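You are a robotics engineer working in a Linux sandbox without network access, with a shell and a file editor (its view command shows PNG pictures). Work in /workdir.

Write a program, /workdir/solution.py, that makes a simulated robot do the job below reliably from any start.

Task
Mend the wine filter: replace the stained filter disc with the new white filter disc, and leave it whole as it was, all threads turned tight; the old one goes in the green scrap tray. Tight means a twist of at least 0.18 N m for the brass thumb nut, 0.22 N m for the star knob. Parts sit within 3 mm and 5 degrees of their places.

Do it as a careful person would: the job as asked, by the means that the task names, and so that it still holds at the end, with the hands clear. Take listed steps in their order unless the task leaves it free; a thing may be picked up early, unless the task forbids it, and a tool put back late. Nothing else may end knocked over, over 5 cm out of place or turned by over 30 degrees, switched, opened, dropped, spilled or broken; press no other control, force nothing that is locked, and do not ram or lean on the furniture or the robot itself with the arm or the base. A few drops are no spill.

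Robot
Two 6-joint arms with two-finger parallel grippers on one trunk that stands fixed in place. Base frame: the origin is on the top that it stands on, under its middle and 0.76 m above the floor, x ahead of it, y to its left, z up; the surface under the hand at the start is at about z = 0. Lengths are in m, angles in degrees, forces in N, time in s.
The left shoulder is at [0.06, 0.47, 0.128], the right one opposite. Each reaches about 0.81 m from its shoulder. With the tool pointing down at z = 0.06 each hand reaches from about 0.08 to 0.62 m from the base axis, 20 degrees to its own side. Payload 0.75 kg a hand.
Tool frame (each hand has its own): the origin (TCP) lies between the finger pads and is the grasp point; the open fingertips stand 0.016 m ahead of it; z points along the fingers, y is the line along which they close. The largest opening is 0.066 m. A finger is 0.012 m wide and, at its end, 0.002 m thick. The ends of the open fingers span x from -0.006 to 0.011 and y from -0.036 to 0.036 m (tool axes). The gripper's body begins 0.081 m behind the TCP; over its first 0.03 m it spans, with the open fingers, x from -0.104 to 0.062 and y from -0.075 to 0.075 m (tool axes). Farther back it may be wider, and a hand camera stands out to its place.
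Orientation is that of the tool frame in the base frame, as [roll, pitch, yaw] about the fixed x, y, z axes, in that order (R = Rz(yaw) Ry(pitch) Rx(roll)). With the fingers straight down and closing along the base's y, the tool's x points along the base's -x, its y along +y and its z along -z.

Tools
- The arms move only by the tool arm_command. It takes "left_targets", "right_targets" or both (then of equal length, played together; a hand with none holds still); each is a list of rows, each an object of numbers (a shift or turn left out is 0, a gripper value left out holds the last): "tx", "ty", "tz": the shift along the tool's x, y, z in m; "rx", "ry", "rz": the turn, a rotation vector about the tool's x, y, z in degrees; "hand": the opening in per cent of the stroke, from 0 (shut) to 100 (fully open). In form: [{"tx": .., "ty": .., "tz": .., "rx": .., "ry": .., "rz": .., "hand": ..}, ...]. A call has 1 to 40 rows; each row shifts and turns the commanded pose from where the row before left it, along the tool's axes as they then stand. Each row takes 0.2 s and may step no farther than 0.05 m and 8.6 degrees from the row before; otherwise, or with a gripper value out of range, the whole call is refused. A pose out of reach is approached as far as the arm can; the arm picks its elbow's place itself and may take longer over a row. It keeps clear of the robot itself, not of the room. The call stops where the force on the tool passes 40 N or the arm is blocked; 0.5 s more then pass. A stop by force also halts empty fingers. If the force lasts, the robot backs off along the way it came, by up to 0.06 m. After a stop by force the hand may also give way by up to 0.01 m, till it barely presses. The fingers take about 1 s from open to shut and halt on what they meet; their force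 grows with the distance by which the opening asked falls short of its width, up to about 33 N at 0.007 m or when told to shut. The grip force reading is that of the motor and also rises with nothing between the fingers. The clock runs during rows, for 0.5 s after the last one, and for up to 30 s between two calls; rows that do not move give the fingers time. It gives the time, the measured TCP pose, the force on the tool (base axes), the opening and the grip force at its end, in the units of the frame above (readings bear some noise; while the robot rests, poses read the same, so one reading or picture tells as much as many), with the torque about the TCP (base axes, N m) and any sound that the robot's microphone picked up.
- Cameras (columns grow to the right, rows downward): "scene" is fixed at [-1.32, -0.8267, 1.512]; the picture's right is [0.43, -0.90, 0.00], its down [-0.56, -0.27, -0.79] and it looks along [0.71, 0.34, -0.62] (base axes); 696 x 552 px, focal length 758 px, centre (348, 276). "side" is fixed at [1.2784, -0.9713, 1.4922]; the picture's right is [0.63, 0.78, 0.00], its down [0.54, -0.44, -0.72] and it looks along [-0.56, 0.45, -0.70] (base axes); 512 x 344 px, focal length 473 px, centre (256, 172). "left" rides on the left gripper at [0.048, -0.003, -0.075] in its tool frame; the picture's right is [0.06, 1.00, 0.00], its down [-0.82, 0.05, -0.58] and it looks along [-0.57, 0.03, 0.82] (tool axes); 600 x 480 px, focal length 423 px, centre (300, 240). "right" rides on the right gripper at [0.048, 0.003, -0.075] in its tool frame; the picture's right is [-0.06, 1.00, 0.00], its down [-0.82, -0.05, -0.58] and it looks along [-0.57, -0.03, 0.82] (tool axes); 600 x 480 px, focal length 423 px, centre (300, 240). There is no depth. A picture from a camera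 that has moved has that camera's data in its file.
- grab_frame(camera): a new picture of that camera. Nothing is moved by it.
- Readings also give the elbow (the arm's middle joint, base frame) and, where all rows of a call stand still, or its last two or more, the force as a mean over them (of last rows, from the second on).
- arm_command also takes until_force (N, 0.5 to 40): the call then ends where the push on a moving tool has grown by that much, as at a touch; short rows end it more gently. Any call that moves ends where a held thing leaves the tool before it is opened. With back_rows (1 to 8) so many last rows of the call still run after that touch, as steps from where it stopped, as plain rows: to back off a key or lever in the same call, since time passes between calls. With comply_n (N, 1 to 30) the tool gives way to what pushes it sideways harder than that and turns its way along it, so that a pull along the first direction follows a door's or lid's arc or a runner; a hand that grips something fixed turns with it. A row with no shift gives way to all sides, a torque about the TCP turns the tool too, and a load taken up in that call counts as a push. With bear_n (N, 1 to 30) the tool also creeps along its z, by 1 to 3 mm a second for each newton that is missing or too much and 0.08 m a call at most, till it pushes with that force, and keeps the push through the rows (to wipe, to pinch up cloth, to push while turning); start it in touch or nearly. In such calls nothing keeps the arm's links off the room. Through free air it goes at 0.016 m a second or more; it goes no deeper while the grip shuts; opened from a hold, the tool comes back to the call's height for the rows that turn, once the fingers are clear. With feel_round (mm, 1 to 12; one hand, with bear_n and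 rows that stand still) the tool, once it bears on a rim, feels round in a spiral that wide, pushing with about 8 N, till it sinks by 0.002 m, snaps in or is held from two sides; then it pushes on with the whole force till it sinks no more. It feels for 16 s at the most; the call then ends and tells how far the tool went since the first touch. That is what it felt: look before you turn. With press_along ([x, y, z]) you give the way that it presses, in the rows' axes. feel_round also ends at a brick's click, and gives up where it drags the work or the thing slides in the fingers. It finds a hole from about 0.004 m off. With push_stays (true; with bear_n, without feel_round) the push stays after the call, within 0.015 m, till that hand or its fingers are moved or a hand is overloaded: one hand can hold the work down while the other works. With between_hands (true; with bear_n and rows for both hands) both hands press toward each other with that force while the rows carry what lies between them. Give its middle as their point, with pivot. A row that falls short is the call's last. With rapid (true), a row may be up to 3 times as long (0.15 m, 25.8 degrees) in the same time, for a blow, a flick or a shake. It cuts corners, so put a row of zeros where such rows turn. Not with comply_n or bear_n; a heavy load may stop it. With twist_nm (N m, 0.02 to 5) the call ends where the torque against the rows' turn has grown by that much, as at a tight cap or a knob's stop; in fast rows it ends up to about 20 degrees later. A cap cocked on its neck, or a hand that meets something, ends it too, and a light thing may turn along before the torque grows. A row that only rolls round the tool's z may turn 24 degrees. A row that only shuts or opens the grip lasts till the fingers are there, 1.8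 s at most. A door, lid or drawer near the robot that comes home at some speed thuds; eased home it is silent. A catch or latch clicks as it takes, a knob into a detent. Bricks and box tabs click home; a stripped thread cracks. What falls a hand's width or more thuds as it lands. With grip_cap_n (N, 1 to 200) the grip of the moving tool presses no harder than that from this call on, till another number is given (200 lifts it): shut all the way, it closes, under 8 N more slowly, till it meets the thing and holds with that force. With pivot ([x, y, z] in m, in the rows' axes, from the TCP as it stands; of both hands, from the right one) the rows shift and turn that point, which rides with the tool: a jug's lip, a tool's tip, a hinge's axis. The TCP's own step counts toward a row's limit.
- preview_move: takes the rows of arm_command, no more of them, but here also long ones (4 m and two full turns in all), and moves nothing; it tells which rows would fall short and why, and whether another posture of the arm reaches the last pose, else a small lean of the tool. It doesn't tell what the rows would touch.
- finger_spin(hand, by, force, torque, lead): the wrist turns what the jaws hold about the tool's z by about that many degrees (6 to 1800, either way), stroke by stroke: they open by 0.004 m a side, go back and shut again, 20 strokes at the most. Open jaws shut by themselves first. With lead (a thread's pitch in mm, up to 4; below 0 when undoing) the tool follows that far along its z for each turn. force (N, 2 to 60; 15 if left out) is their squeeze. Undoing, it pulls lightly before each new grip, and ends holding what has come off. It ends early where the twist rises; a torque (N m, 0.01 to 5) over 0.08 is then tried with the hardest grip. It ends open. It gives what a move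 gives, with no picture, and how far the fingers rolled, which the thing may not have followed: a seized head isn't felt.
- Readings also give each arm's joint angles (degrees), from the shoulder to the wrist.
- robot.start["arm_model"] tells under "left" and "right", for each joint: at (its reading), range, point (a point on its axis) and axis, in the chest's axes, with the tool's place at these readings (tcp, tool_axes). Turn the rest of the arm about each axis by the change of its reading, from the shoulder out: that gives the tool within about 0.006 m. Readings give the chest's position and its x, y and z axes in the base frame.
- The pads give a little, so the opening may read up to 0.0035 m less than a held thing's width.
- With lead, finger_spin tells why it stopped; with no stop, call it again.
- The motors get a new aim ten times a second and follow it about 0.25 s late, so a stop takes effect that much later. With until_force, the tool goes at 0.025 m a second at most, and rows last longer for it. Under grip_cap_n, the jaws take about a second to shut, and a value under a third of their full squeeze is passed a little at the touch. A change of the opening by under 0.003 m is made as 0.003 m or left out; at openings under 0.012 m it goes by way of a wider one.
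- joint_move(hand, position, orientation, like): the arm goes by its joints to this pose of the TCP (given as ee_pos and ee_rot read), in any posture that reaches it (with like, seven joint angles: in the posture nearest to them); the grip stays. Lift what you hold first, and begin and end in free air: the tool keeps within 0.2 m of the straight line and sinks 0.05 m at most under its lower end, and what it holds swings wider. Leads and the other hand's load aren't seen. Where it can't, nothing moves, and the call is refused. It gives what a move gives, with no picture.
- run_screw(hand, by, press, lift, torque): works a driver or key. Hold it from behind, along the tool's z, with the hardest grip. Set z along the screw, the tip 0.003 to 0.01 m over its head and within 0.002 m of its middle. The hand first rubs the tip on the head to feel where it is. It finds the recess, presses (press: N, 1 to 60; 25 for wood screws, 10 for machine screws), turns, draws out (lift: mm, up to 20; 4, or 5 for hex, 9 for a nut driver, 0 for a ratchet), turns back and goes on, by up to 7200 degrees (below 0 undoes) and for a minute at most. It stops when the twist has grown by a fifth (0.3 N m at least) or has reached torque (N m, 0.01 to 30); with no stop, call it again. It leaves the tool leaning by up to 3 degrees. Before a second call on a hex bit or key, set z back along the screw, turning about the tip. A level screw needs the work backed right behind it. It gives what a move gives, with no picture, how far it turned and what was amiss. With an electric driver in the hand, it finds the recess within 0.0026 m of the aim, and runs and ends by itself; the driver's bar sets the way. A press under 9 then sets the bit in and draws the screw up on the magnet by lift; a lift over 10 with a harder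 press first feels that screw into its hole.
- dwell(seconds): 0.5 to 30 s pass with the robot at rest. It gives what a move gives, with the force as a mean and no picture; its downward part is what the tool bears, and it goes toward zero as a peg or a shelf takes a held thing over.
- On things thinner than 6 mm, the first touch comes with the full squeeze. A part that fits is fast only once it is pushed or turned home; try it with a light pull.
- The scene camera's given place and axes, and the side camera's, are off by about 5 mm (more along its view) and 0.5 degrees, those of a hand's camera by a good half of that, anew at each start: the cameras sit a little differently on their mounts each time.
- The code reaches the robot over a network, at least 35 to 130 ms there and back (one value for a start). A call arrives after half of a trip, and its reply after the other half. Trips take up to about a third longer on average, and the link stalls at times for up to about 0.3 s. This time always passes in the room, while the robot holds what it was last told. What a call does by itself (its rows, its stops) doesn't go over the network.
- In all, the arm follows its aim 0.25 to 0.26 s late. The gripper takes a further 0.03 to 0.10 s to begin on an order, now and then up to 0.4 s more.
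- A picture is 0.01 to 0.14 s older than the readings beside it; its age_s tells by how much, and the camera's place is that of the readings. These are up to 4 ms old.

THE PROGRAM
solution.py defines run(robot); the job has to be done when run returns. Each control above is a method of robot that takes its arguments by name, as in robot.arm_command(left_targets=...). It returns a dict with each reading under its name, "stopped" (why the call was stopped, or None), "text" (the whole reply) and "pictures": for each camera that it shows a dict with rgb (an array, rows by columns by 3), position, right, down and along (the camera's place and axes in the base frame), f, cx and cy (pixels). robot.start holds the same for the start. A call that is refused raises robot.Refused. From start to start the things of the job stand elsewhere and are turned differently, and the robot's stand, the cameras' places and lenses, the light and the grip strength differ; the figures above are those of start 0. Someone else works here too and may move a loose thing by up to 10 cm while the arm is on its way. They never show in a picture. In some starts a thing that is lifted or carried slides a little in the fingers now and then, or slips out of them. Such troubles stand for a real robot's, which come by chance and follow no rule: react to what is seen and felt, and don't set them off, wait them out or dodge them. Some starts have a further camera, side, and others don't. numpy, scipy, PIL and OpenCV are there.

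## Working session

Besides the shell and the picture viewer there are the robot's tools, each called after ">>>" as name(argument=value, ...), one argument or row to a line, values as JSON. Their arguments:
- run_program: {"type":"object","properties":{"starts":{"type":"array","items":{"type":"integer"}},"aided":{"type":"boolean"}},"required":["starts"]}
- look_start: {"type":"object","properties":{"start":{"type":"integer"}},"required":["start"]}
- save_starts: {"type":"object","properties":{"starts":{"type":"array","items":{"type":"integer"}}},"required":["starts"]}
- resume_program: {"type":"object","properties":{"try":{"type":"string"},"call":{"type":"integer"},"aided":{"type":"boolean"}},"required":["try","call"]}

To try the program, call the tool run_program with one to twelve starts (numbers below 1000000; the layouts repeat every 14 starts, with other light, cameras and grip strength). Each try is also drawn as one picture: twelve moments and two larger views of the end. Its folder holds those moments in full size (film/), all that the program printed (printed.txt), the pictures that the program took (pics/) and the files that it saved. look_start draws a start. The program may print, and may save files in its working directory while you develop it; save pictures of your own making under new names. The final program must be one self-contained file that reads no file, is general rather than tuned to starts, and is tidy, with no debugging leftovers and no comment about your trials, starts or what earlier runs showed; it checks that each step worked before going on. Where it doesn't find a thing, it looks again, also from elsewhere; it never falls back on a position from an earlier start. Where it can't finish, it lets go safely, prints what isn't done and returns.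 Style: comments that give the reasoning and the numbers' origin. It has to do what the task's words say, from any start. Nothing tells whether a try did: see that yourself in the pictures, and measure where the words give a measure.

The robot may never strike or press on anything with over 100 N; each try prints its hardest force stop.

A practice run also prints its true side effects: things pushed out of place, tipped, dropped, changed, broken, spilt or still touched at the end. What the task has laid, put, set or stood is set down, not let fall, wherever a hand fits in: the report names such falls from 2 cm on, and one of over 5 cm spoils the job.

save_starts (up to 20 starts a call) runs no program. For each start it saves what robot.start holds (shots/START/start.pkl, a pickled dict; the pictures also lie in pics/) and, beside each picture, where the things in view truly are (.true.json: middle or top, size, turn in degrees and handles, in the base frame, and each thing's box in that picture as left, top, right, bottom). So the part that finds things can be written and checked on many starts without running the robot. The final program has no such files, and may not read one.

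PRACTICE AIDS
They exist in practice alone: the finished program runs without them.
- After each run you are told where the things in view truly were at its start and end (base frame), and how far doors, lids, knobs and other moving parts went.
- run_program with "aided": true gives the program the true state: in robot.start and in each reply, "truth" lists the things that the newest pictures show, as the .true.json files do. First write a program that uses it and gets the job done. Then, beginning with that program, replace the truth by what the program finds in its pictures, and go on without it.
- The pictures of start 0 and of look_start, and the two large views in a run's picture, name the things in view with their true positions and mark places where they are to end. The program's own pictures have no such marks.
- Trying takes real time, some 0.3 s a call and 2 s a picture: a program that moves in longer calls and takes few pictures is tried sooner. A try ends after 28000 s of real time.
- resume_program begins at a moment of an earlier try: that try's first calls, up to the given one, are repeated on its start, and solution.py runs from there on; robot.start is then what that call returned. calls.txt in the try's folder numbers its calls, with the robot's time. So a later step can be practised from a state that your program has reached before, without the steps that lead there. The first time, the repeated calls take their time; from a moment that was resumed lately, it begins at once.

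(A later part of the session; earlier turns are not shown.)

```bash
cd /workdir && cat build.py && wc -l src/*.py && cat src/a_vision.py
```

```text
import sys,glob
final='final' in sys.argv
text=''.join(open(f).read() for f in sorted(glob.glob('/workdir/src/*.py')))
open('/workdir/dbgsol.py','w').write(text)
if final: text=''.join(l for l in text.splitlines(True) if not l.rstrip().endswith('#D'))
else: text="import sys; sys.path.insert(0,'/workdir')\n"+text
compile(text,'solution.py','exec'); open('/workdir/solution.py','w').write(text); print(len(text.splitlines()),'lines')
  349 src/a_vision.py
  353 src/b_arm.py
  619 src/c_job.py
 1321 total
from collections import namedtuple
from itertools import chain, islice, product

import cv2
import numpy as np
from scipy.optimize import least_squares
from scipy.spatial.transform import Rotation
from hook import Proxy, say, saw, mm  #D

UP = np.array([0.0, 0.0, 1.0])
LEVEL = np.array([1.0, 1.0, 0.0])
RAD = np.pi / 180


def turn(vector):
    """Rotation matrix of a rotation vector (radians)."""
    return cv2.Rodrigues(np.asarray(vector, float))[0]


def turn_of(matrix):
    """Rotation vector (radians) of a rotation matrix."""
    return Rotation.from_matrix(matrix).as_rotvec()


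def between(a, b):
    """The least rotation that takes the direction a to the direction b."""
    across = np.cross(a, b)
    return turn(across / max(np.linalg.norm(across), 1e-9) * angle_between(a, b))


def angle_between(a, b):
    return np.arctan2(np.linalg.norm(np.cross(a, b)), a @ b)


def unit(vector):
    return vector / np.linalg.norm(vector, axis=-1, keepdims=True)


def toward(angle):
    return np.array([np.cos(angle), np.sin(angle), 0.0])


def apart(a, b):
    """Level distance between places."""
    return np.linalg.norm((a - b)[..., :2], axis=-1)


def at_height(place, z):
    return np.r_[place[:2], z]


def sample(image, pixels):
    """Bilinear values of an image at an (n, m, 2) array of pixel places."""
    return cv2.remap(image, pixels.astype(np.float32), None, cv2.INTER_LINEAR, borderMode=cv2.BORDER_REPLICATE)


def table_colour(rgb):
    """The grey of the table top: the bluer half of what isn't dark."""
    pixels = rgb[::4, ::4].reshape(-1, 3).astype(float) + 1
    pixels = pixels[pixels.mean(axis=1) > 80]
    cool = pixels[:, 2] / pixels[:, 0]
    return np.median(pixels[cool > np.median(cool)], axis=0)


class View:
    """A picture with the place and axes (right, down, along) of its camera."""

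    def __init__(self, picture, grey, axes, place, hidden=None):
        self.f, self.centre = picture["f"], np.array([picture["cx"] - 0.5, picture["cy"] - 0.5])
        self.axes, self.place = axes, place
        self.raw = picture["rgb"]  #D
        rgb = cv2.GaussianBlur(picture["rgb"].astype(np.float32), (0, 0), 0.7) / grey.astype(np.float32)
        red, green, blue = cv2.split(np.log(cv2.GaussianBlur(rgb, (0, 0), 0.8) + 0.08))
        self.channel = {
            "colour": rgb,
            "bright": np.minimum(rgb.max(axis=2) + 1.5 * np.ptp(rgb, axis=2), 1.1),
            "cream": (rgb[..., 0] + rgb[..., 1]) / 2 - 0.75 * rgb[..., 2],
            "red": red - green,
            "yellow": green - blue,
            "green": green - np.maximum(red, blue),
        }
        self.free = np.ones(rgb.shape[:2], np.float32)
        if hidden is not None:
            self.free[hidden] = 0
        self.free[:3] = self.free[-3:] = self.free[:, :3] = self.free[:, -3:] = 0

    def project(self, points):
        local = (points - self.place) @ self.axes
        return self.centre + self.f * local[..., :2] / np.maximum(local[..., 2:], 1e-3)

    def off_ray(self, point, other):
        """How far point lies from the line of sight to other."""
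        return np.linalg.norm(np.cross(point - self.place, unit(other - self.place)))

    def on_level(self, pixels, z):
        """Where the rays of these pixels meet the level z."""
        rays = np.c_[(pixels - self.centre) / self.f, np.ones(len(pixels))] @ self.axes.T
        return self.place + rays * ((z - self.place[2]) / np.minimum(rays[:, 2:], -1e-3))

    def from_above(self, middle, reach, cell):
        """Pixel places of a level square grid about middle: rows along x, columns along y."""
        steps = np.arange(-round(reach / cell), round(reach / cell) + 1) * cell
        grid = np.stack(np.meshgrid(steps, steps, [0.0], indexing="ij"), axis=-1)[:, :, 0]
        return self.project(middle + grid), steps

    def edges(self, pixels, normals, channel, sign, width):
        """The strongest edge within width pixels along each normal: its offset, its step, and whether it's in sight."""
        along = np.arange(-width - 1.5, width + 1.6, 0.5)
        places = pixels[:, None] + along[None, :, None] * normals[:, None]
        profile = sample(self.channel[channel], places)
        step = profile[:, 4:] - profile[:, :-4]
        if sign:
            step = sign * step
        else:
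            step = np.sqrt((np.atleast_3d(step) ** 2).mean(axis=2))
        along = along[2:-2]
        free = sample(self.free, places)[:, 2:-2] > 0.99
        best = np.argmax((step * free * (1 - 0.4 * (along / width) ** 2))[:, 1:-1], axis=1) + 1
        rows = np.arange(len(best))
        before, peak, after = (step[rows, best + k] for k in (-1, 0, 1))
        offset = along[best] + 0.25 * np.clip((before - after) / np.minimum(before - 2 * peak + after, -1e-6), -2, 2)
        return offset, peak * free[rows, best], free[:, len(along) // 2]


def gaps(points, solids):
    """How far each point is from the nearest of some upright cylinders (x, y, radius, bottom, top); below 0 inside."""
    solids, points = np.array(solids), points[..., None, :]
    beyond_ends = np.maximum(solids[:, 3] - points[..., 2], points[..., 2] - solids[:, 4])
    return np.maximum(np.hypot(points[..., 0] - solids[:, 0], points[..., 1] - solids[:, 1]) - solids[:, 2], beyond_ends).min(axis=-1)


class Ring:
    """An edge round a part's axis. half: +1 only the side toward the camera, -1 only the far side."""

    def __init__(self, radius, height, channel, sign, half=0, step=0.04, coarse=True, lobes=0.0):
        self.radius, self.height, self.channel, self.sign = radius, height, channel, sign
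        self.half, self.step, self.coarse = half, step, coarse
        angle = np.linspace(0, 2 * np.pi, int(np.clip(radius * 3000, 36, 96)), endpoint=False)
        self.radial = np.c_[np.cos(angle), np.sin(angle), 0 * angle]
        self.points = (radius + lobes * np.cos(6 * angle))[:, None] * self.radial + UP * height
        self.outward = unit(np.cross(np.roll(self.points, -1, 0) - np.roll(self.points, 1, 0), UP))

    def shown(self, eye):
        return self.half * ((eye - self.points) * self.outward).sum(1) >= 0


class Rim(Ring):
    """A ring seen from any side: the part's own solids tell what shows of it. outline: only where it bounds the part."""
    RAY = np.array([0.002, 0.005, 0.009, 0.015, 0.024, 0.036])[:, None, None]

    def __init__(self, solids, *ring, outline=False, **options):
        super().__init__(*ring, **options)
        self.solids, self.ray = solids, np.r_[self.RAY, -self.RAY] if outline else self.RAY

    def shown(self, eye):
        points = self.radius * self.radial + UP * self.height
        return gaps(points + self.ray * unit(eye - points), self.solids).min(axis=0) > -0.0004


class Part:
    def __init__(self, name, solids, width, depth, seat, rings, rims, grasp, waist, phases=(0,), pitch=0.0, thread=0.0, tight=0.0):
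        self.name, self.solids, self.seat = name, solids, seat
        self.radius, self.height = max(solid[2] for solid in solids), -min(solid[3] for solid in solids)
        self.width, self.depth, self.grasp, self.waist = width, depth, grasp, waist
        self.rings, self.rims, self.phases = rings, rims, phases
        self.pitch, self.thread, self.tight = pitch, thread, tight
        around = np.array([toward(angle) for angle in np.arange(0, 360, 20) * RAD])
        self.hull = np.concatenate([radius * around + UP * end for _, _, radius, *ends in solids for end in ends])


def disc(name, channel, seat):
    solids = [(0, 0, 0.015, -0.028, 0), (0, 0, 0.05, -0.0248, -0.0162)]
    rings = [Ring(0.0472, -0.0166, channel, -1, -1), Ring(0.0475, -0.0157, channel, -1, 1),
             Ring(0.0151, 0, channel, 1, -1), Ring(0.015, -0.0133, channel, 1, 1),
             Ring(0.05, -0.0157, "colour", 0, -1, coarse=False), Ring(0.015, 0, "colour", 0, 1, coarse=False)]
    step = 0.15 if channel == "red" else 0.04
    rims = [Rim(solids, 0.0474, -0.0162, channel, -1, step=step), Rim(solids, 0.0474, -0.0246, channel, -1, step=step),
            Rim(solids, 0.015, -0.0133, channel, 1, step=step), Rim(solids, 0.015, -0.0276, channel, 1, step=step),
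            Rim(solids, 0.015, 0, "colour", 0)]
    return Part(name, solids, 0.0286, 0.0123, seat, rings, rims, -0.006, -0.0204)


def nut():
    solids = [(0, 0, 0.0154, -0.015, 0)]
    rings = [Ring(0.0154, 0, "yellow", -1, -1, step=0.1), Ring(0.0153, 0, "colour", 0, 1),
             Ring(0.0154, -0.0148, "yellow", -1, 1, step=0.1, coarse=False)]
    rims = [rim for end in (0, -0.015) for rim in (Rim(solids, 0.0154, end, "yellow", -1, step=0.1, outline=True),
                                                   Rim(solids, 0.0062, end, "colour", 0, coarse=False))]
    return Part("thumb nut", solids, 0.0286, 0.0132, 0.105, rings, rims, -0.0075, -0.0075, pitch=0.00175, thread=0.0105, tight=0.18)


def dome():
    solids = [(0, 0, 0.018, -0.0125, 0), (0, 0, 0.045, -0.03, -0.0125), (0, 0, 0.063, -0.096, -0.03)]
    rings = [Ring(0.018, 0, "colour", 0, step=0.02), Ring(0.0067, 0, "colour", 0, step=0.02),
             Ring(0.018, -0.0125, "colour", 0, 1, step=0.02, coarse=False)]
    rims = [Rim(solids[:1], radius, end, "colour", 0, step=0.02) for radius in (0.018, 0.0067) for end in (0, -0.0125)]
    return Part("dome", solids, 0.0351, 0.0117, 0.126, rings, rims, -0.006, -0.00625)


def knob():
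    solids = [(0, 0, 0.02, -0.0135, -0.0038), (0, 0, 0.012, -0.027, 0)]
    rings = [Ring(0.0202, -0.0038, "bright", 1, -1, step=0.08, lobes=0.0018),
             Ring(0.0199, -0.0135, "bright", 1, 1, step=0.05, lobes=0.0019)]
    rims = [Rim(solids, radius, height, "bright", 1, step=0.08, lobes=lobes, outline=True)
            for radius, height, lobes in ((0.0202, -0.0038, 0.0018), (0.02, -0.0135, 0.0019), (0.012, -0.027, 0))]
    return Part("star knob", solids, 0.039, 0.023, 0.153, rings, rims, -0.009, -0.0087, phases=(0, 15, 30, 45),
                pitch=0.00125, thread=0.0075, tight=0.22)


LOWER, OLD, NEW = disc("lower disc", "cream", 0.062), disc("stained disc", "red", 0.090), disc("new disc", "cream", 0.090)
NUT, DOME, KNOB = nut(), dome(), knob()


class Fit(namedtuple("Fit", "top axes share")):
    """A part's pose (the middle of its top, its axes) and the share of its edges that the pictures bear out."""

    @property
    def tilt(self):
        return angle_between(self.axes[:, 2], UP)

    def at(self, height):
        return self.top + self.axes[:, 2] * height

    def turned_over(self, part):
        return Fit(self.at(2 * part.waist), self.axes * [1, -1, -1], self.share)


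def best_first(fits):
    return sorted(fits, key=lambda fit: -fit.share)


def search(view, rings, middle, reach, cell, count=4, blur=1.5):
    """The likeliest places of an upright part's top on the level of middle."""
    total = 0
    for ring in (ring for ring in rings if ring.coarse):
        pad = int(ring.radius / cell) + 3
        pixels, steps = view.from_above(middle + UP * ring.height, (round(reach / cell) + pad) * cell, cell)
        plane = np.atleast_3d(cv2.GaussianBlur(sample(view.channel[ring.channel], pixels), (0, 0), blur))
        free = cv2.erode(sample(view.free, pixels), np.ones((5, 5)))
        slope = np.array(np.gradient(plane, axis=(0, 1))) * blur * 2.5
        size = np.sqrt((slope ** 2).sum(axis=0).mean(axis=2))
        slope *= (free / np.maximum(size, 2 * ring.step))[..., None]
        angles = np.linspace(0, 2 * np.pi, 240, endpoint=False)
        out = np.c_[np.cos(angles), np.sin(angles)]
        if ring.half:
            out = out[ring.half * out @ (view.place - middle)[:2] > 0]
        if ring.sign:
            fields, weights = slope, ring.sign * out
        else:
            fields = [slope[0] ** 2 - slope[1] ** 2, 2 * slope[0] * slope[1]]
            weights = np.c_[out[:, 0] ** 2 - out[:, 1] ** 2, 2 * out[:, 0] * out[:, 1]]
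        for field, weight in zip(fields, weights.T):
            kernel = np.zeros((2 * pad + 1, 2 * pad + 1), np.float32)
            np.add.at(kernel, tuple(np.round(pad + out * ring.radius / cell).astype(int).T), weight / len(out))
            total = total + cv2.matchTemplate(field.mean(axis=2).astype(np.float32), kernel, cv2.TM_CCORR)
    peaks = np.argwhere((total == cv2.dilate(total, np.ones((11, 11)))) & (total > max(0.5 * total.max(), 0.1)))
    peaks = sorted(peaks, key=lambda peak: -total[tuple(peak)])[:count]
    return [middle + np.r_[steps[peak + pad], 0] for peak in peaks]


def refine(views, rings, top, axes, give, lean, widths=(8, 5, 3, 2, 2)):
    """Fit the rings to the edges near them. The part may lie give (m) off in height and lean (rad) off its axis."""
    first_top, first_axes = top, axes
    prior = 1 / np.array([0.02, 0.02, give, lean, lean, 0.3]) ** 2
    for width in widths:
        found, expected, in_sight = [], 0, 0
        for view, ring in product(views, rings):
            shown = ring.shown((view.place - top) @ axes)
            if not shown.any() or width > 3 and not ring.coarse:
                continue
            points, outward = top + ring.points[shown] @ axes.T, ring.outward[shown] @ axes.T
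            pixels = view.project(points)
            moves = np.stack([view.project(points + 1e-5 * way) - pixels for way in np.eye(3)], axis=2) / 1e-5
            tangents = np.einsum("npk,nk->np", moves, np.cross(axes[:, 2], outward))
            normals = unit(np.c_[tangents[:, 1], -tangents[:, 0]])
            normals *= np.sign(np.einsum("np,npk,nk->n", normals, moves, outward))[:, None]
            slopes = np.einsum("np,npk->nk", normals, moves)
            offset, step, free = view.edges(pixels, normals, ring.channel, ring.sign, width)
            use = free & (step > ring.step)
            expected, in_sight = expected + len(points), in_sight + free.sum()
            found.append(np.c_[ring.points[shown], slopes, (slopes * points).sum(1) + offset][use])
        if sum(map(len, found)) < 12:
            return Fit(top, axes, 0.0)
        points, slopes, wanted = np.split(np.concatenate(found), (3, 6), axis=1)

        def misses():
            return (slopes * (top + points @ axes.T)).sum(1) - wanted[:, 0]

        for _ in range(4):
            miss, jacobian = misses(), np.c_[slopes, np.cross(points @ axes.T, slopes)]
            weight = 0.25 / (1 + (miss / max(0.5, width / 4)) ** 2)
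            drift = np.r_[0, 0, top[2] - first_top[2], np.cross(first_axes[:, 2], axes[:, 2])[:2], 0]
            x = -np.linalg.solve(jacobian.T @ (jacobian * weight[:, None]) + np.diag(prior),
                                 jacobian.T @ (weight * miss) + prior * drift)
            top, axes = top + x[:3], turn(x[3:]) @ axes
    return Fit(top, axes, (np.abs(misses()) < 1.0).sum() / max(in_sight, expected / 2))


def find(view, part, guess, reach, give=0.003, lean=0.002, least=0.5):
    """The upright part's fit within reach of guess, or None."""
    best = Fit(guess, np.eye(3), 0.0)
    for rise in (0, -1.7 * give, 1.7 * give):
        for top in search(view, part.rings, guess + UP * rise, reach, 0.001 if reach < 0.04 else 0.002):
            for phase in part.phases:
                fit = refine([view], part.rings, top, turn(UP * phase * RAD), give, lean,
                             (14, 10, 6, 3, 2, 2) if lean > 0.01 else (8, 5, 3, 2, 2))
                best = best_first([best, fit])[0]
        if best.share > 0.7:
            break
    say("  find", part.name, mm(best.top), "d", mm(best.top - guess), "share %.2f" % best.share, (best.axes[:2, 2] / RAD).round(1))  #D
    return best if best.share > least else None


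def lying_ways():
    """Axes for a part that lies anyhow, some 30 degrees apart."""
    for tilt in np.arange(0, 181, 30) * RAD:
        for heading in np.linspace(0, 2 * np.pi, max(1, round(12 * np.sin(tilt))), endpoint=False):
            yield turn(toward(heading) * tilt)


def find_lying(view, part, guess, reach, count):
    """Fits of the part, however it lies, with its waist near guess. Blurred rings pick out blobs of its size."""
    size, fits = part.rings[0].radius, []
    for top in search(view, part.rings, guess - UP * part.waist, reach, size / 8, count):
        blob = top + UP * part.waist
        width = int(0.4 * size * view.f / np.linalg.norm(blob - view.place)) + 2
        rough = [refine([view], part.rims, blob - axes[:, 2] * part.waist, axes, 0.02, 0.4, (width, width // 2 + 2, 4))
                 for axes in lying_ways()]
        for fit in best_first(rough)[:4]:
            fits += [refine([view], part.rims, way.top, way.axes @ turn(UP * phase * RAD), 0.02, 0.4, (10, 6, 4, 3, 2))
                     for way in (fit, fit.turned_over(part)) for phase in part.phases[::2]]
    return best_first(fits)


def agree(views, part, fit):
    """The fit that suits all the views; its share is the mean of what each view makes of it."""
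    fit = refine(views, part.rims, fit.top, fit.axes, 0.03, 0.5, (14, 10, 6, 4, 3))
    return fit._replace(share=np.mean([refine([view], part.rims, fit.top, fit.axes, 0.001, 0.02, (3, 2)).share for view in views]))


def find_tray(view, z):
    """The middle of the green tray on a table at height z, or None unless it is seen whole."""
    green = cv2.morphologyEx(((view.channel["green"] > 0.12) * view.free).astype(np.uint8), cv2.MORPH_CLOSE, np.ones((5, 5)))
    for outline in sorted(cv2.findContours(green, cv2.RETR_EXTERNAL, cv2.CHAIN_APPROX_NONE)[0], key=len)[::-1][:3]:
        middle, sides, _ = cv2.minAreaRect(view.on_level(outline[:, 0], z + 0.014)[:, :2].astype(np.float32))
        say("  tray", mm(np.array(middle)), mm(np.array(sides)))  #D
        if 0.14 < min(sides) and max(sides) < 0.21:
            return np.r_[middle, z + 0.004]
    return None
```

```bash
cd /workdir && cat src/b_arm.py
```

```text
class Failed(Exception):
    """A step can't be done."""


class Lost(Failed):
    """A part is out of sight or out of reach; trying again won't help."""


class Slipped(Failed):
    """The held part has left the fingers."""


def finger_edges(opening):
    """Three straight edges of each finger's outline in the tool frame, each with the side that the finger is on."""
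    along = np.linspace(0, 1, 20)[:, None]
    for side in (-1, 1):
        y = side * opening / 2
        yield np.array([0.0070, y, 0.016]) + along * [-0.007, 0, 0], side
        yield np.array([-0.0014, y, 0.016]) + (0.003 + 0.037 * along) * [-0.355, side * 0.10, -1], side
        yield np.array([0.0084, y + side * 0.0021, 0.016]) + (0.003 + 0.02 * along) * [0.20, side * 0.435, -1], -side


def orthogonal(matrix):
    u, _, v = np.linalg.svd(matrix)
    return u @ v


class Arm:
    WRIST, REACH = 0.2, 0.6

    def __init__(self, robot, side):
        self.robot, self.side = robot, side
        start = robot.start
        model, chest, picture = start["arm_model"][side], np.array(start["chest position"]), start["pictures"][side]
        self.live = [j for j, axis in enumerate(model["axis"]) if any(axis)]
        self.model_axes, self.model_tcp = orthogonal(np.array(model["tool_axes"]).T), np.array(model["tcp"]) + chest
        self.sense = np.r_[np.ones(5), -np.sign(model["axis"][self.live[5]] @ self.model_axes[:, 2])]
        self.joint_axes = unit(np.array(model["axis"])[self.live]) * self.sense[:, None]
        self.joint_points = np.array(model["point"])[self.live] + chest
        self.q_model = np.array(model["at"])[self.live] * self.sense * RAD
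        self.limits = np.array(model["range"])[self.live] * self.sense[:, None] * RAD
        self.shoulder = self.joint_points[1]
        self.inward = -np.sign(self.shoulder[1])
        self.errors = np.zeros(14)
        self.leads = np.array([[0.3, -0.3, 0.0, 0.2, 0.3, 0.3], [-0.3, -1.8, -1.1, -0.2, -0.3, -0.3]]) * RAD
        self.load = None
        self.read(start)
        self.q_told = self.q
        tcp, axes, _ = self.fk(self.q)
        self.camera_axes = orthogonal(axes.T @ np.array([picture["right"], picture["down"], picture["along"]]).T)
        self.camera_place = axes.T @ (picture["position"] - tcp)
        self.grey = table_colour(picture["rgb"])
        self.mark_fingers(picture)

    def fk(self, q):
        """TCP, tool axes and Jacobian of the arm model at joint angles q."""
        axes, shift, ways, points = np.eye(3), np.zeros(3), [], []
        for way, point, angle in zip(self.joint_axes, self.joint_points, q - self.q_model):
            ways.append(axes @ way)
            points.append(axes @ point + shift)
            step = turn(way * angle)
            axes, shift = axes @ step, shift + axes @ (point - step @ point)
        tcp = axes @ self.model_tcp + shift
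        return tcp, axes @ self.model_axes, np.r_[np.cross(ways, tcp - np.array(points)).T, np.array(ways).T]

    def ik(self, tcp, axes, q):
        for _ in range(40):
            now, now_axes, jacobian = self.fk(q)
            miss = np.r_[tcp - now, turn_of(axes @ now_axes.T)]
            if np.abs(miss).max() < 2e-5:
                return q
            step = np.linalg.solve(jacobian.T @ jacobian + 1e-6 * np.eye(6), jacobian.T @ miss)
            q = q + step * min(1, 0.3 / np.abs(step).max())
        return None

    def read(self, reply):
        q = np.array(reply[self.side + "_joint angles"])[self.live] * self.sense * RAD
        axes = Rotation.from_euler("xyz", reply[self.side + "_ee_rot"], degrees=True).as_matrix()
        fine = self.ik(np.array(reply[self.side + "_ee_pos"]), axes, q)
        self.q = q if fine is None else fine
        self.opening = reply[self.side + "_grip_width"]
        self.twist = reply[self.side + "_ft_torque"][2]

    def pose(self, q=None, errors=None):
        """Where the TCP and the tool axes truly are."""
        q, errors = self.q if q is None else q, self.errors if errors is None else errors
        tcp, axes, _ = self.fk(q + errors[:6])
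        return tcp + errors[6:9], axes

    @property
    def tcp(self):
        return self.pose()[0]

    @property
    def axes(self):
        return self.pose()[1]

    def joints_for(self, tcp, axes, near):
        q = self.ik(tcp - self.errors[6:9], axes, near + self.errors[:6])
        if q is not None:
            q = q - self.errors[:6]
            allowed = np.clip(q, self.limits.min(axis=1) + 3 * RAD, self.limits.max(axis=1) - 3 * RAD)
            if np.abs(q - allowed).max() < 8 * RAD:
                return allowed
        raise Failed("a pose is out of the %s arm's reach" % self.side)

    def bearing(self, place):
        return np.arctan2(*(place - self.shoulder)[1::-1])

    def down(self, place, spin=0.0, lean=0.0):
        """Tool axes at place, fingers down. Spin 0 has the camera looking away from the shoulder; a lean tips the
        fingers toward the camera's side and leaves the line along which they close level."""
        return turn(UP * (self.bearing(place) + spin)) @ np.diag([-1.0, 1.0, -1.0]) @ turn([0, lean, 0])

    def reaches(self, tcp, spin, lean):
        """Whether the arm can lean so above tcp and go down to it, clear of the stretched wrist (where IK flips)."""
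        q = self.q * [1, 1, 1, 0, 1, 1] + [self.bearing(tcp) - self.bearing(self.tcp), 0, 0, 0, 0, spin - self.spin(*self.pose())]
        above = at_height(tcp, max(tcp[2] + 0.05, 0.2))
        try:
            for place, share in ((above, 0), (above, 0.5), (above, 1), (tcp + UP * 0.03, 1), (tcp, 1)):
                axes = self.down(tcp, spin, lean * share)
                q = self.joints_for(self.in_reach(place, axes), axes, q)
                if q[4] < 20 * RAD or abs(q[3]) > 100 * RAD:
                    return False
        except Failed:
            return False
        return np.linalg.norm(self.pose(q)[0] - tcp) < 0.001 and abs(q[5]) < 168 * RAD

    def spin(self, place, axes):
        closing = turn(-UP * self.bearing(place)) @ axes[:, 1]
        return np.arctan2(-closing[0], closing[1])

    def in_reach(self, tcp, axes):
        """tcp, drawn toward the shoulder as far as the arm's length asks."""
        wrist = tcp - self.errors[6:9] - self.WRIST * axes[:, 2] - self.shoulder
        beyond = np.hypot(*wrist[:2]) - np.sqrt(self.REACH ** 2 - wrist[2] ** 2)
        return tcp - unit(wrist * LEVEL) * max(beyond, 0)

    # The camera and the calibration

    def mount(self, errors):
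        return self.camera_place + errors[9:12], turn([errors[12], errors[13], 0]) @ self.camera_axes

    def camera(self, q=None, errors=None):
        tcp, axes = self.pose(q, errors)
        place, own_axes = self.mount(self.errors if errors is None else errors)
        return tcp + axes @ place, axes @ own_axes

    def mark_fingers(self, picture):
        """Find where the camera sits on the hand from the outline of the open fingers."""
        view = View(picture, np.full(3, 120.0), None, None)
        view.channel["light"] = np.minimum(view.channel["colour"].max(axis=2), 1)
        for width in (30, 20, 10, 4, 2):
            view.place, view.axes = self.mount(self.errors)
            marks = []
            for points, sign in finger_edges(self.opening):
                pixels = view.project(points)
                tangent = unit(pixels[-1] - pixels[0])
                normals = np.tile([-tangent[1], tangent[0]], (len(points), 1))
                offset, step, _ = view.edges(pixels, normals, "light", sign, width)
                use = step > 0.1
                marks.append((points[use], (pixels + offset[:, None] * normals)[use], normals[use]))
            self.own_view, self.finger_marks = view, [np.concatenate(column) for column in zip(*marks)]
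            self.errors[9:12] = least_squares(lambda x: self.finger_misses(np.r_[np.zeros(9), x, 0, 0]), self.errors[9:12],
                                              loss="cauchy", f_scale=max(0.5, width / 5), x_scale=1e-3).x
        say("marks", self.side, (np.abs(self.finger_misses(self.errors)) < 1.5).sum(), mm(self.errors[9:12]))  #D

    def own_pixels(self, points, errors):
        self.own_view.place, self.own_view.axes = self.mount(errors)
        return self.own_view.project(points)

    def finger_misses(self, errors):
        points, pixels, normals = self.finger_marks
        return ((self.own_pixels(points, errors) - pixels) * normals).sum(1)

    def look(self):
        picture = self.robot.grab_frame(camera=self.side)["pictures"][self.side]
        saw(self)  #D
        return self.view_of(picture)

    def view_of(self, picture):
        fingers = np.zeros(picture["rgb"].shape[:2], np.uint8)
        outline = np.array([[-0.0014, 0, 0.016], [0.0084, 0, 0.016], [0.0084, 0.0021, 0.016], [0.0204, 0.0282, -0.044],
                            [0.0204, 0.03, -0.058], [-0.027, 0.03, -0.058], [-0.027, 0.0072, -0.056]])
        for side in (-1, 1):
            pixels = self.own_pixels((outline + [0, self.opening / 2, 0]) * [1, side, 1], self.errors)
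            cv2.fillPoly(fingers, [np.round(pixels).astype(np.int32)], 1)
        place, axes = self.camera()
        return View(picture, self.grey, axes, place, cv2.dilate(fingers, np.ones((9, 9))) > 0)

    def calibrate(self, sightings):
        """Fit the errors to sightings (joint angles, top and axis in the camera's axes) of one level disc."""
        spread = np.r_[np.array([3, 2, 2, 5, 3, 5]) * RAD, [0.01] * 3, [0.004] * 3, [0.3 * RAD] * 2]

        def misses(x):
            errors, top, out = x[:14], x[14:], []
            for q, seen, axis in sightings:
                place, axes = self.camera(q, errors)
                off = seen - (top - place) @ axes
                out += [(off - 0.6 * (off @ unit(seen)) * unit(seen)) / 0.0004, (axes @ axis)[:2] / (0.25 * RAD),
                        (self.pose(q, errors)[0] - self.fk(q)[0]) / (0.008 * len(sightings) ** 0.5)]
            return np.concatenate(out + [errors / spread, self.finger_misses(errors) / 3])

        place, axes = self.camera(sightings[-1][0])
        scale = np.r_[spread, [0.01] * 3]
        rough = least_squares(misses, np.r_[self.errors, place + axes @ sightings[-1][1]], x_scale=scale, max_nfev=8)
        fit = least_squares(misses, rough.x, loss="soft_l1", x_scale=scale, max_nfev=6)
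        self.errors = fit.x[:14]
        return fit.x[14:], 0.0004 * np.abs(fit.fun[:8 * len(sightings)].reshape(-1, 8)[:, :3]).max()

    # Moving

    def rows_between(self, q, next_q):
        """The row from q to next_q, halved till it is within a row's limits (0.05 m, 8.6 degrees, 24 of roll alone)."""
        (tcp, axes, _), (next_tcp, next_axes, _) = self.fk(q), self.fk(next_q)
        shift, turning = axes.T @ (next_tcp - tcp), turn_of(axes.T @ next_axes) / RAD
        if np.linalg.norm(shift) > 0.048 or np.linalg.norm(turning) > (8.4 if np.any(q[:5] != next_q[:5]) else 23):
            return self.rows_between(q, (q + next_q) / 2) + self.rows_between((q + next_q) / 2, next_q)
        return [dict(zip(("tx", "ty", "tz", "rx", "ry", "rz"), map(float, np.r_[shift, turning])))]

    def send(self, told, hand=None, still=1, **options):
        """Command these joint angles row by row. False if the robot stopped the call."""
        rows = []
        for q in told:
            rows += self.rows_between(self.q_told, q)
            self.q_told = q
        rows += [{} for _ in range(still)]
        if hand is not None:
            rows[0]["hand"] = hand
        for k in range(0, len(rows), 40):
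            reply = self.robot.arm_command(**{self.side + "_targets": rows[k:k + 40]}, **options)
            self.read(reply)
            if reply["stopped"] or "out of reach" in reply["text"]:
                self.q_told = self.q
                break
        if self.load and ("left the tool" in reply["text"] or self.opening < self.load.width - 0.008):
            part, self.load = self.load, None
            raise Slipped("the %s slipped from the fingers" % part.name)
        return not reply["stopped"]

    def wake(self):
        """A move by joints to where the arm is: from here on the commanded angles are known."""
        self.q_told = self.q + self.leads.mean(axis=0)
        tcp, axes, _ = self.fk(self.q_told)
        like = np.zeros(7)
        like[self.live] = self.q * self.sense / RAD
        self.read(self.robot.joint_move(hand=self.side, position=tcp.tolist(), like=like.tolist(),
                                        orientation=Rotation.from_matrix(axes).as_euler("xyz", degrees=True).tolist()))

    def follow(self, path, gain=0.6):
        """Run through wanted joint angles, each told with the lead that friction and weight need."""
        last, lead, way, told = self.q, self.q_told - self.q, np.zeros(6, int), []
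        for q in path:
            moves = np.abs(q - last) > 0.02 * RAD
            way = np.where(moves, np.sign(q - last), way).astype(int)
            lead = np.where(moves, np.where(way > 0, *self.leads), lead)
            last = np.where(moves, q, last)
            told.append(last + lead)
        if not self.send(told):
            return False
        short = np.clip(last - self.q, -RAD, RAD) * gain
        self.leads += [short * (way > 0), short * (way < 0)]
        overlap = np.maximum(self.leads[1] - self.leads[0] + 0.15 * RAD, 0)
        self.leads += [overlap * (way < 0), -overlap * (way > 0)]
        return True

    def move(self, places, axes, step=0.03):
        """Straight moves through free air to one place or by way of several, kept within the arm's reach."""
        places = np.atleast_2d(places)
        change = self.spin(places[-1], axes) - self.spin(*self.pose())
        if abs(change) > 45 * RAD:
            self.roll(np.clip(self.q[5] + change, -165 * RAD, 165 * RAD) - self.q[5])
        start, first = self.pose()
        legs = np.diff(np.r_[[start], places], axis=0)
        turning = np.argmax(apart(legs, 0))
        path = [self.q]
        for leg, place in enumerate(places):
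            swing = (self.bearing(places[-1]) - self.bearing(start)) * (leg == turning)
            rest = turn_of(first.T @ turn(-UP * swing) @ axes) * (leg == turning)
            count = int(max(np.linalg.norm(legs[leg]) / step, (abs(swing) + np.linalg.norm(rest)) / (6 * RAD))) + 1
            for k in range(1, count + 1):
                way = turn(UP * swing * k / count) @ first @ turn(rest * k / count)
                path.append(self.joints_for(self.in_reach(place - legs[leg] * (1 - k / count), way), way, path[-1]))
            first = way
            path.append(path[-1])
        if not self.follow(path[1:-1]):
            self.relax()
            raise Failed("the %s hand met something" % self.side)
        say(self.side[0], "move", mm(places[-1]), "miss", mm(self.tcp - places[-1]), (turn_of(self.axes @ axes.T) / RAD).round(1))  #D

    def nudge(self, tcp, axes):
        """One small step. The wrist joints stay put for slight errors of angle, and the big joints make up for it."""
        now, now_axes = self.pose()
        jacobian = self.fk(self.q + self.errors[:6])[2]
        step = np.linalg.solve(jacobian, np.r_[tcp - now, turn_of(axes @ now_axes.T)])
        step[3:] *= np.abs(step[3:]) > np.array([0.4, 0.2, 1.0]) * RAD
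        step[:3] += np.linalg.solve(jacobian[:3, :3], tcp - now - jacobian[:3] @ step)
        count = int(np.abs(step).max() / (4 * RAD)) + 1
        done = self.follow([self.q + step * (k + 1) / count for k in range(count)])
        say("    nudge", mm(tcp), mm(self.tcp - tcp), (turn_of(self.axes @ axes.T) / RAD).round(1))  #D
        return done

    def slide(self, tcp, axes, step=0.004, give=0.011, play=0.0):
        """Straight up or down to tcp in short steps, each aimed anew. False where something is in the way."""
        way, short, free = np.sign(tcp[2] - self.tcp[2]), 0, None
        while way * (tcp[2] - self.tcp[2]) > 0.001:
            now = self.tcp
            if short == 0:
                free = self.leads.copy()
            asked = min(step, way * (tcp[2] - now[2]))
            done = self.nudge(at_height(tcp + np.clip(now - tcp, -play, play), now[2] + way * asked), axes)
            gained = way * (self.tcp[2] - now[2])
            short = 0 if gained > min(0.6 * asked, 0.003) else short + asked - gained
            if short > give or not done:
                self.leads = free
                say("  blocked at", mm(self.tcp))  #D
                return False
        return True

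    def settle(self, tcp, axes):
        near = np.array([0.0006, 0.0009, 0.0015])
        for attempt in range(10):
            if np.all(np.abs((self.tcp - tcp) @ self.axes) < near * max(1, attempt / 5)):
                return True
            self.nudge(tcp, axes)
        say("  UNSETTLED", mm(self.tcp - tcp))  #D
        return False

    def press(self, depth):
        self.follow([self.joints_for(self.tcp - UP * depth, self.axes, self.q)], gain=0)

    def relax(self):
        """Stop pushing: the middle of the leads just carries the arm's weight."""
        self.send([self.q + self.leads.mean(axis=0)])

    def roll(self, angle, rate=20, **options):
        count = int(abs(angle) / (rate * RAD)) + 1
        done = self.send([self.q_told + np.r_[np.zeros(5), angle * (k + 1) / count] for k in range(count)], **options)
        say("  roll", round(angle / RAD), "q6 %.1f lead %.2f" % (self.q[5] / RAD, (self.q_told - self.q)[5] / RAD), mm(self.tcp), "T", self.twist, self.opening)  #D
        return done

    def shut_on(self, part):
        self.send([], hand=0)
        say("  grip", self.opening, mm(self.tcp))  #D
        self.load = part if -0.004 < self.opening - part.width < 0.006 else None
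        return self.load is part

    def let_go(self):
        self.relax()
        self.load = None
        self.send([], hand=100)
```

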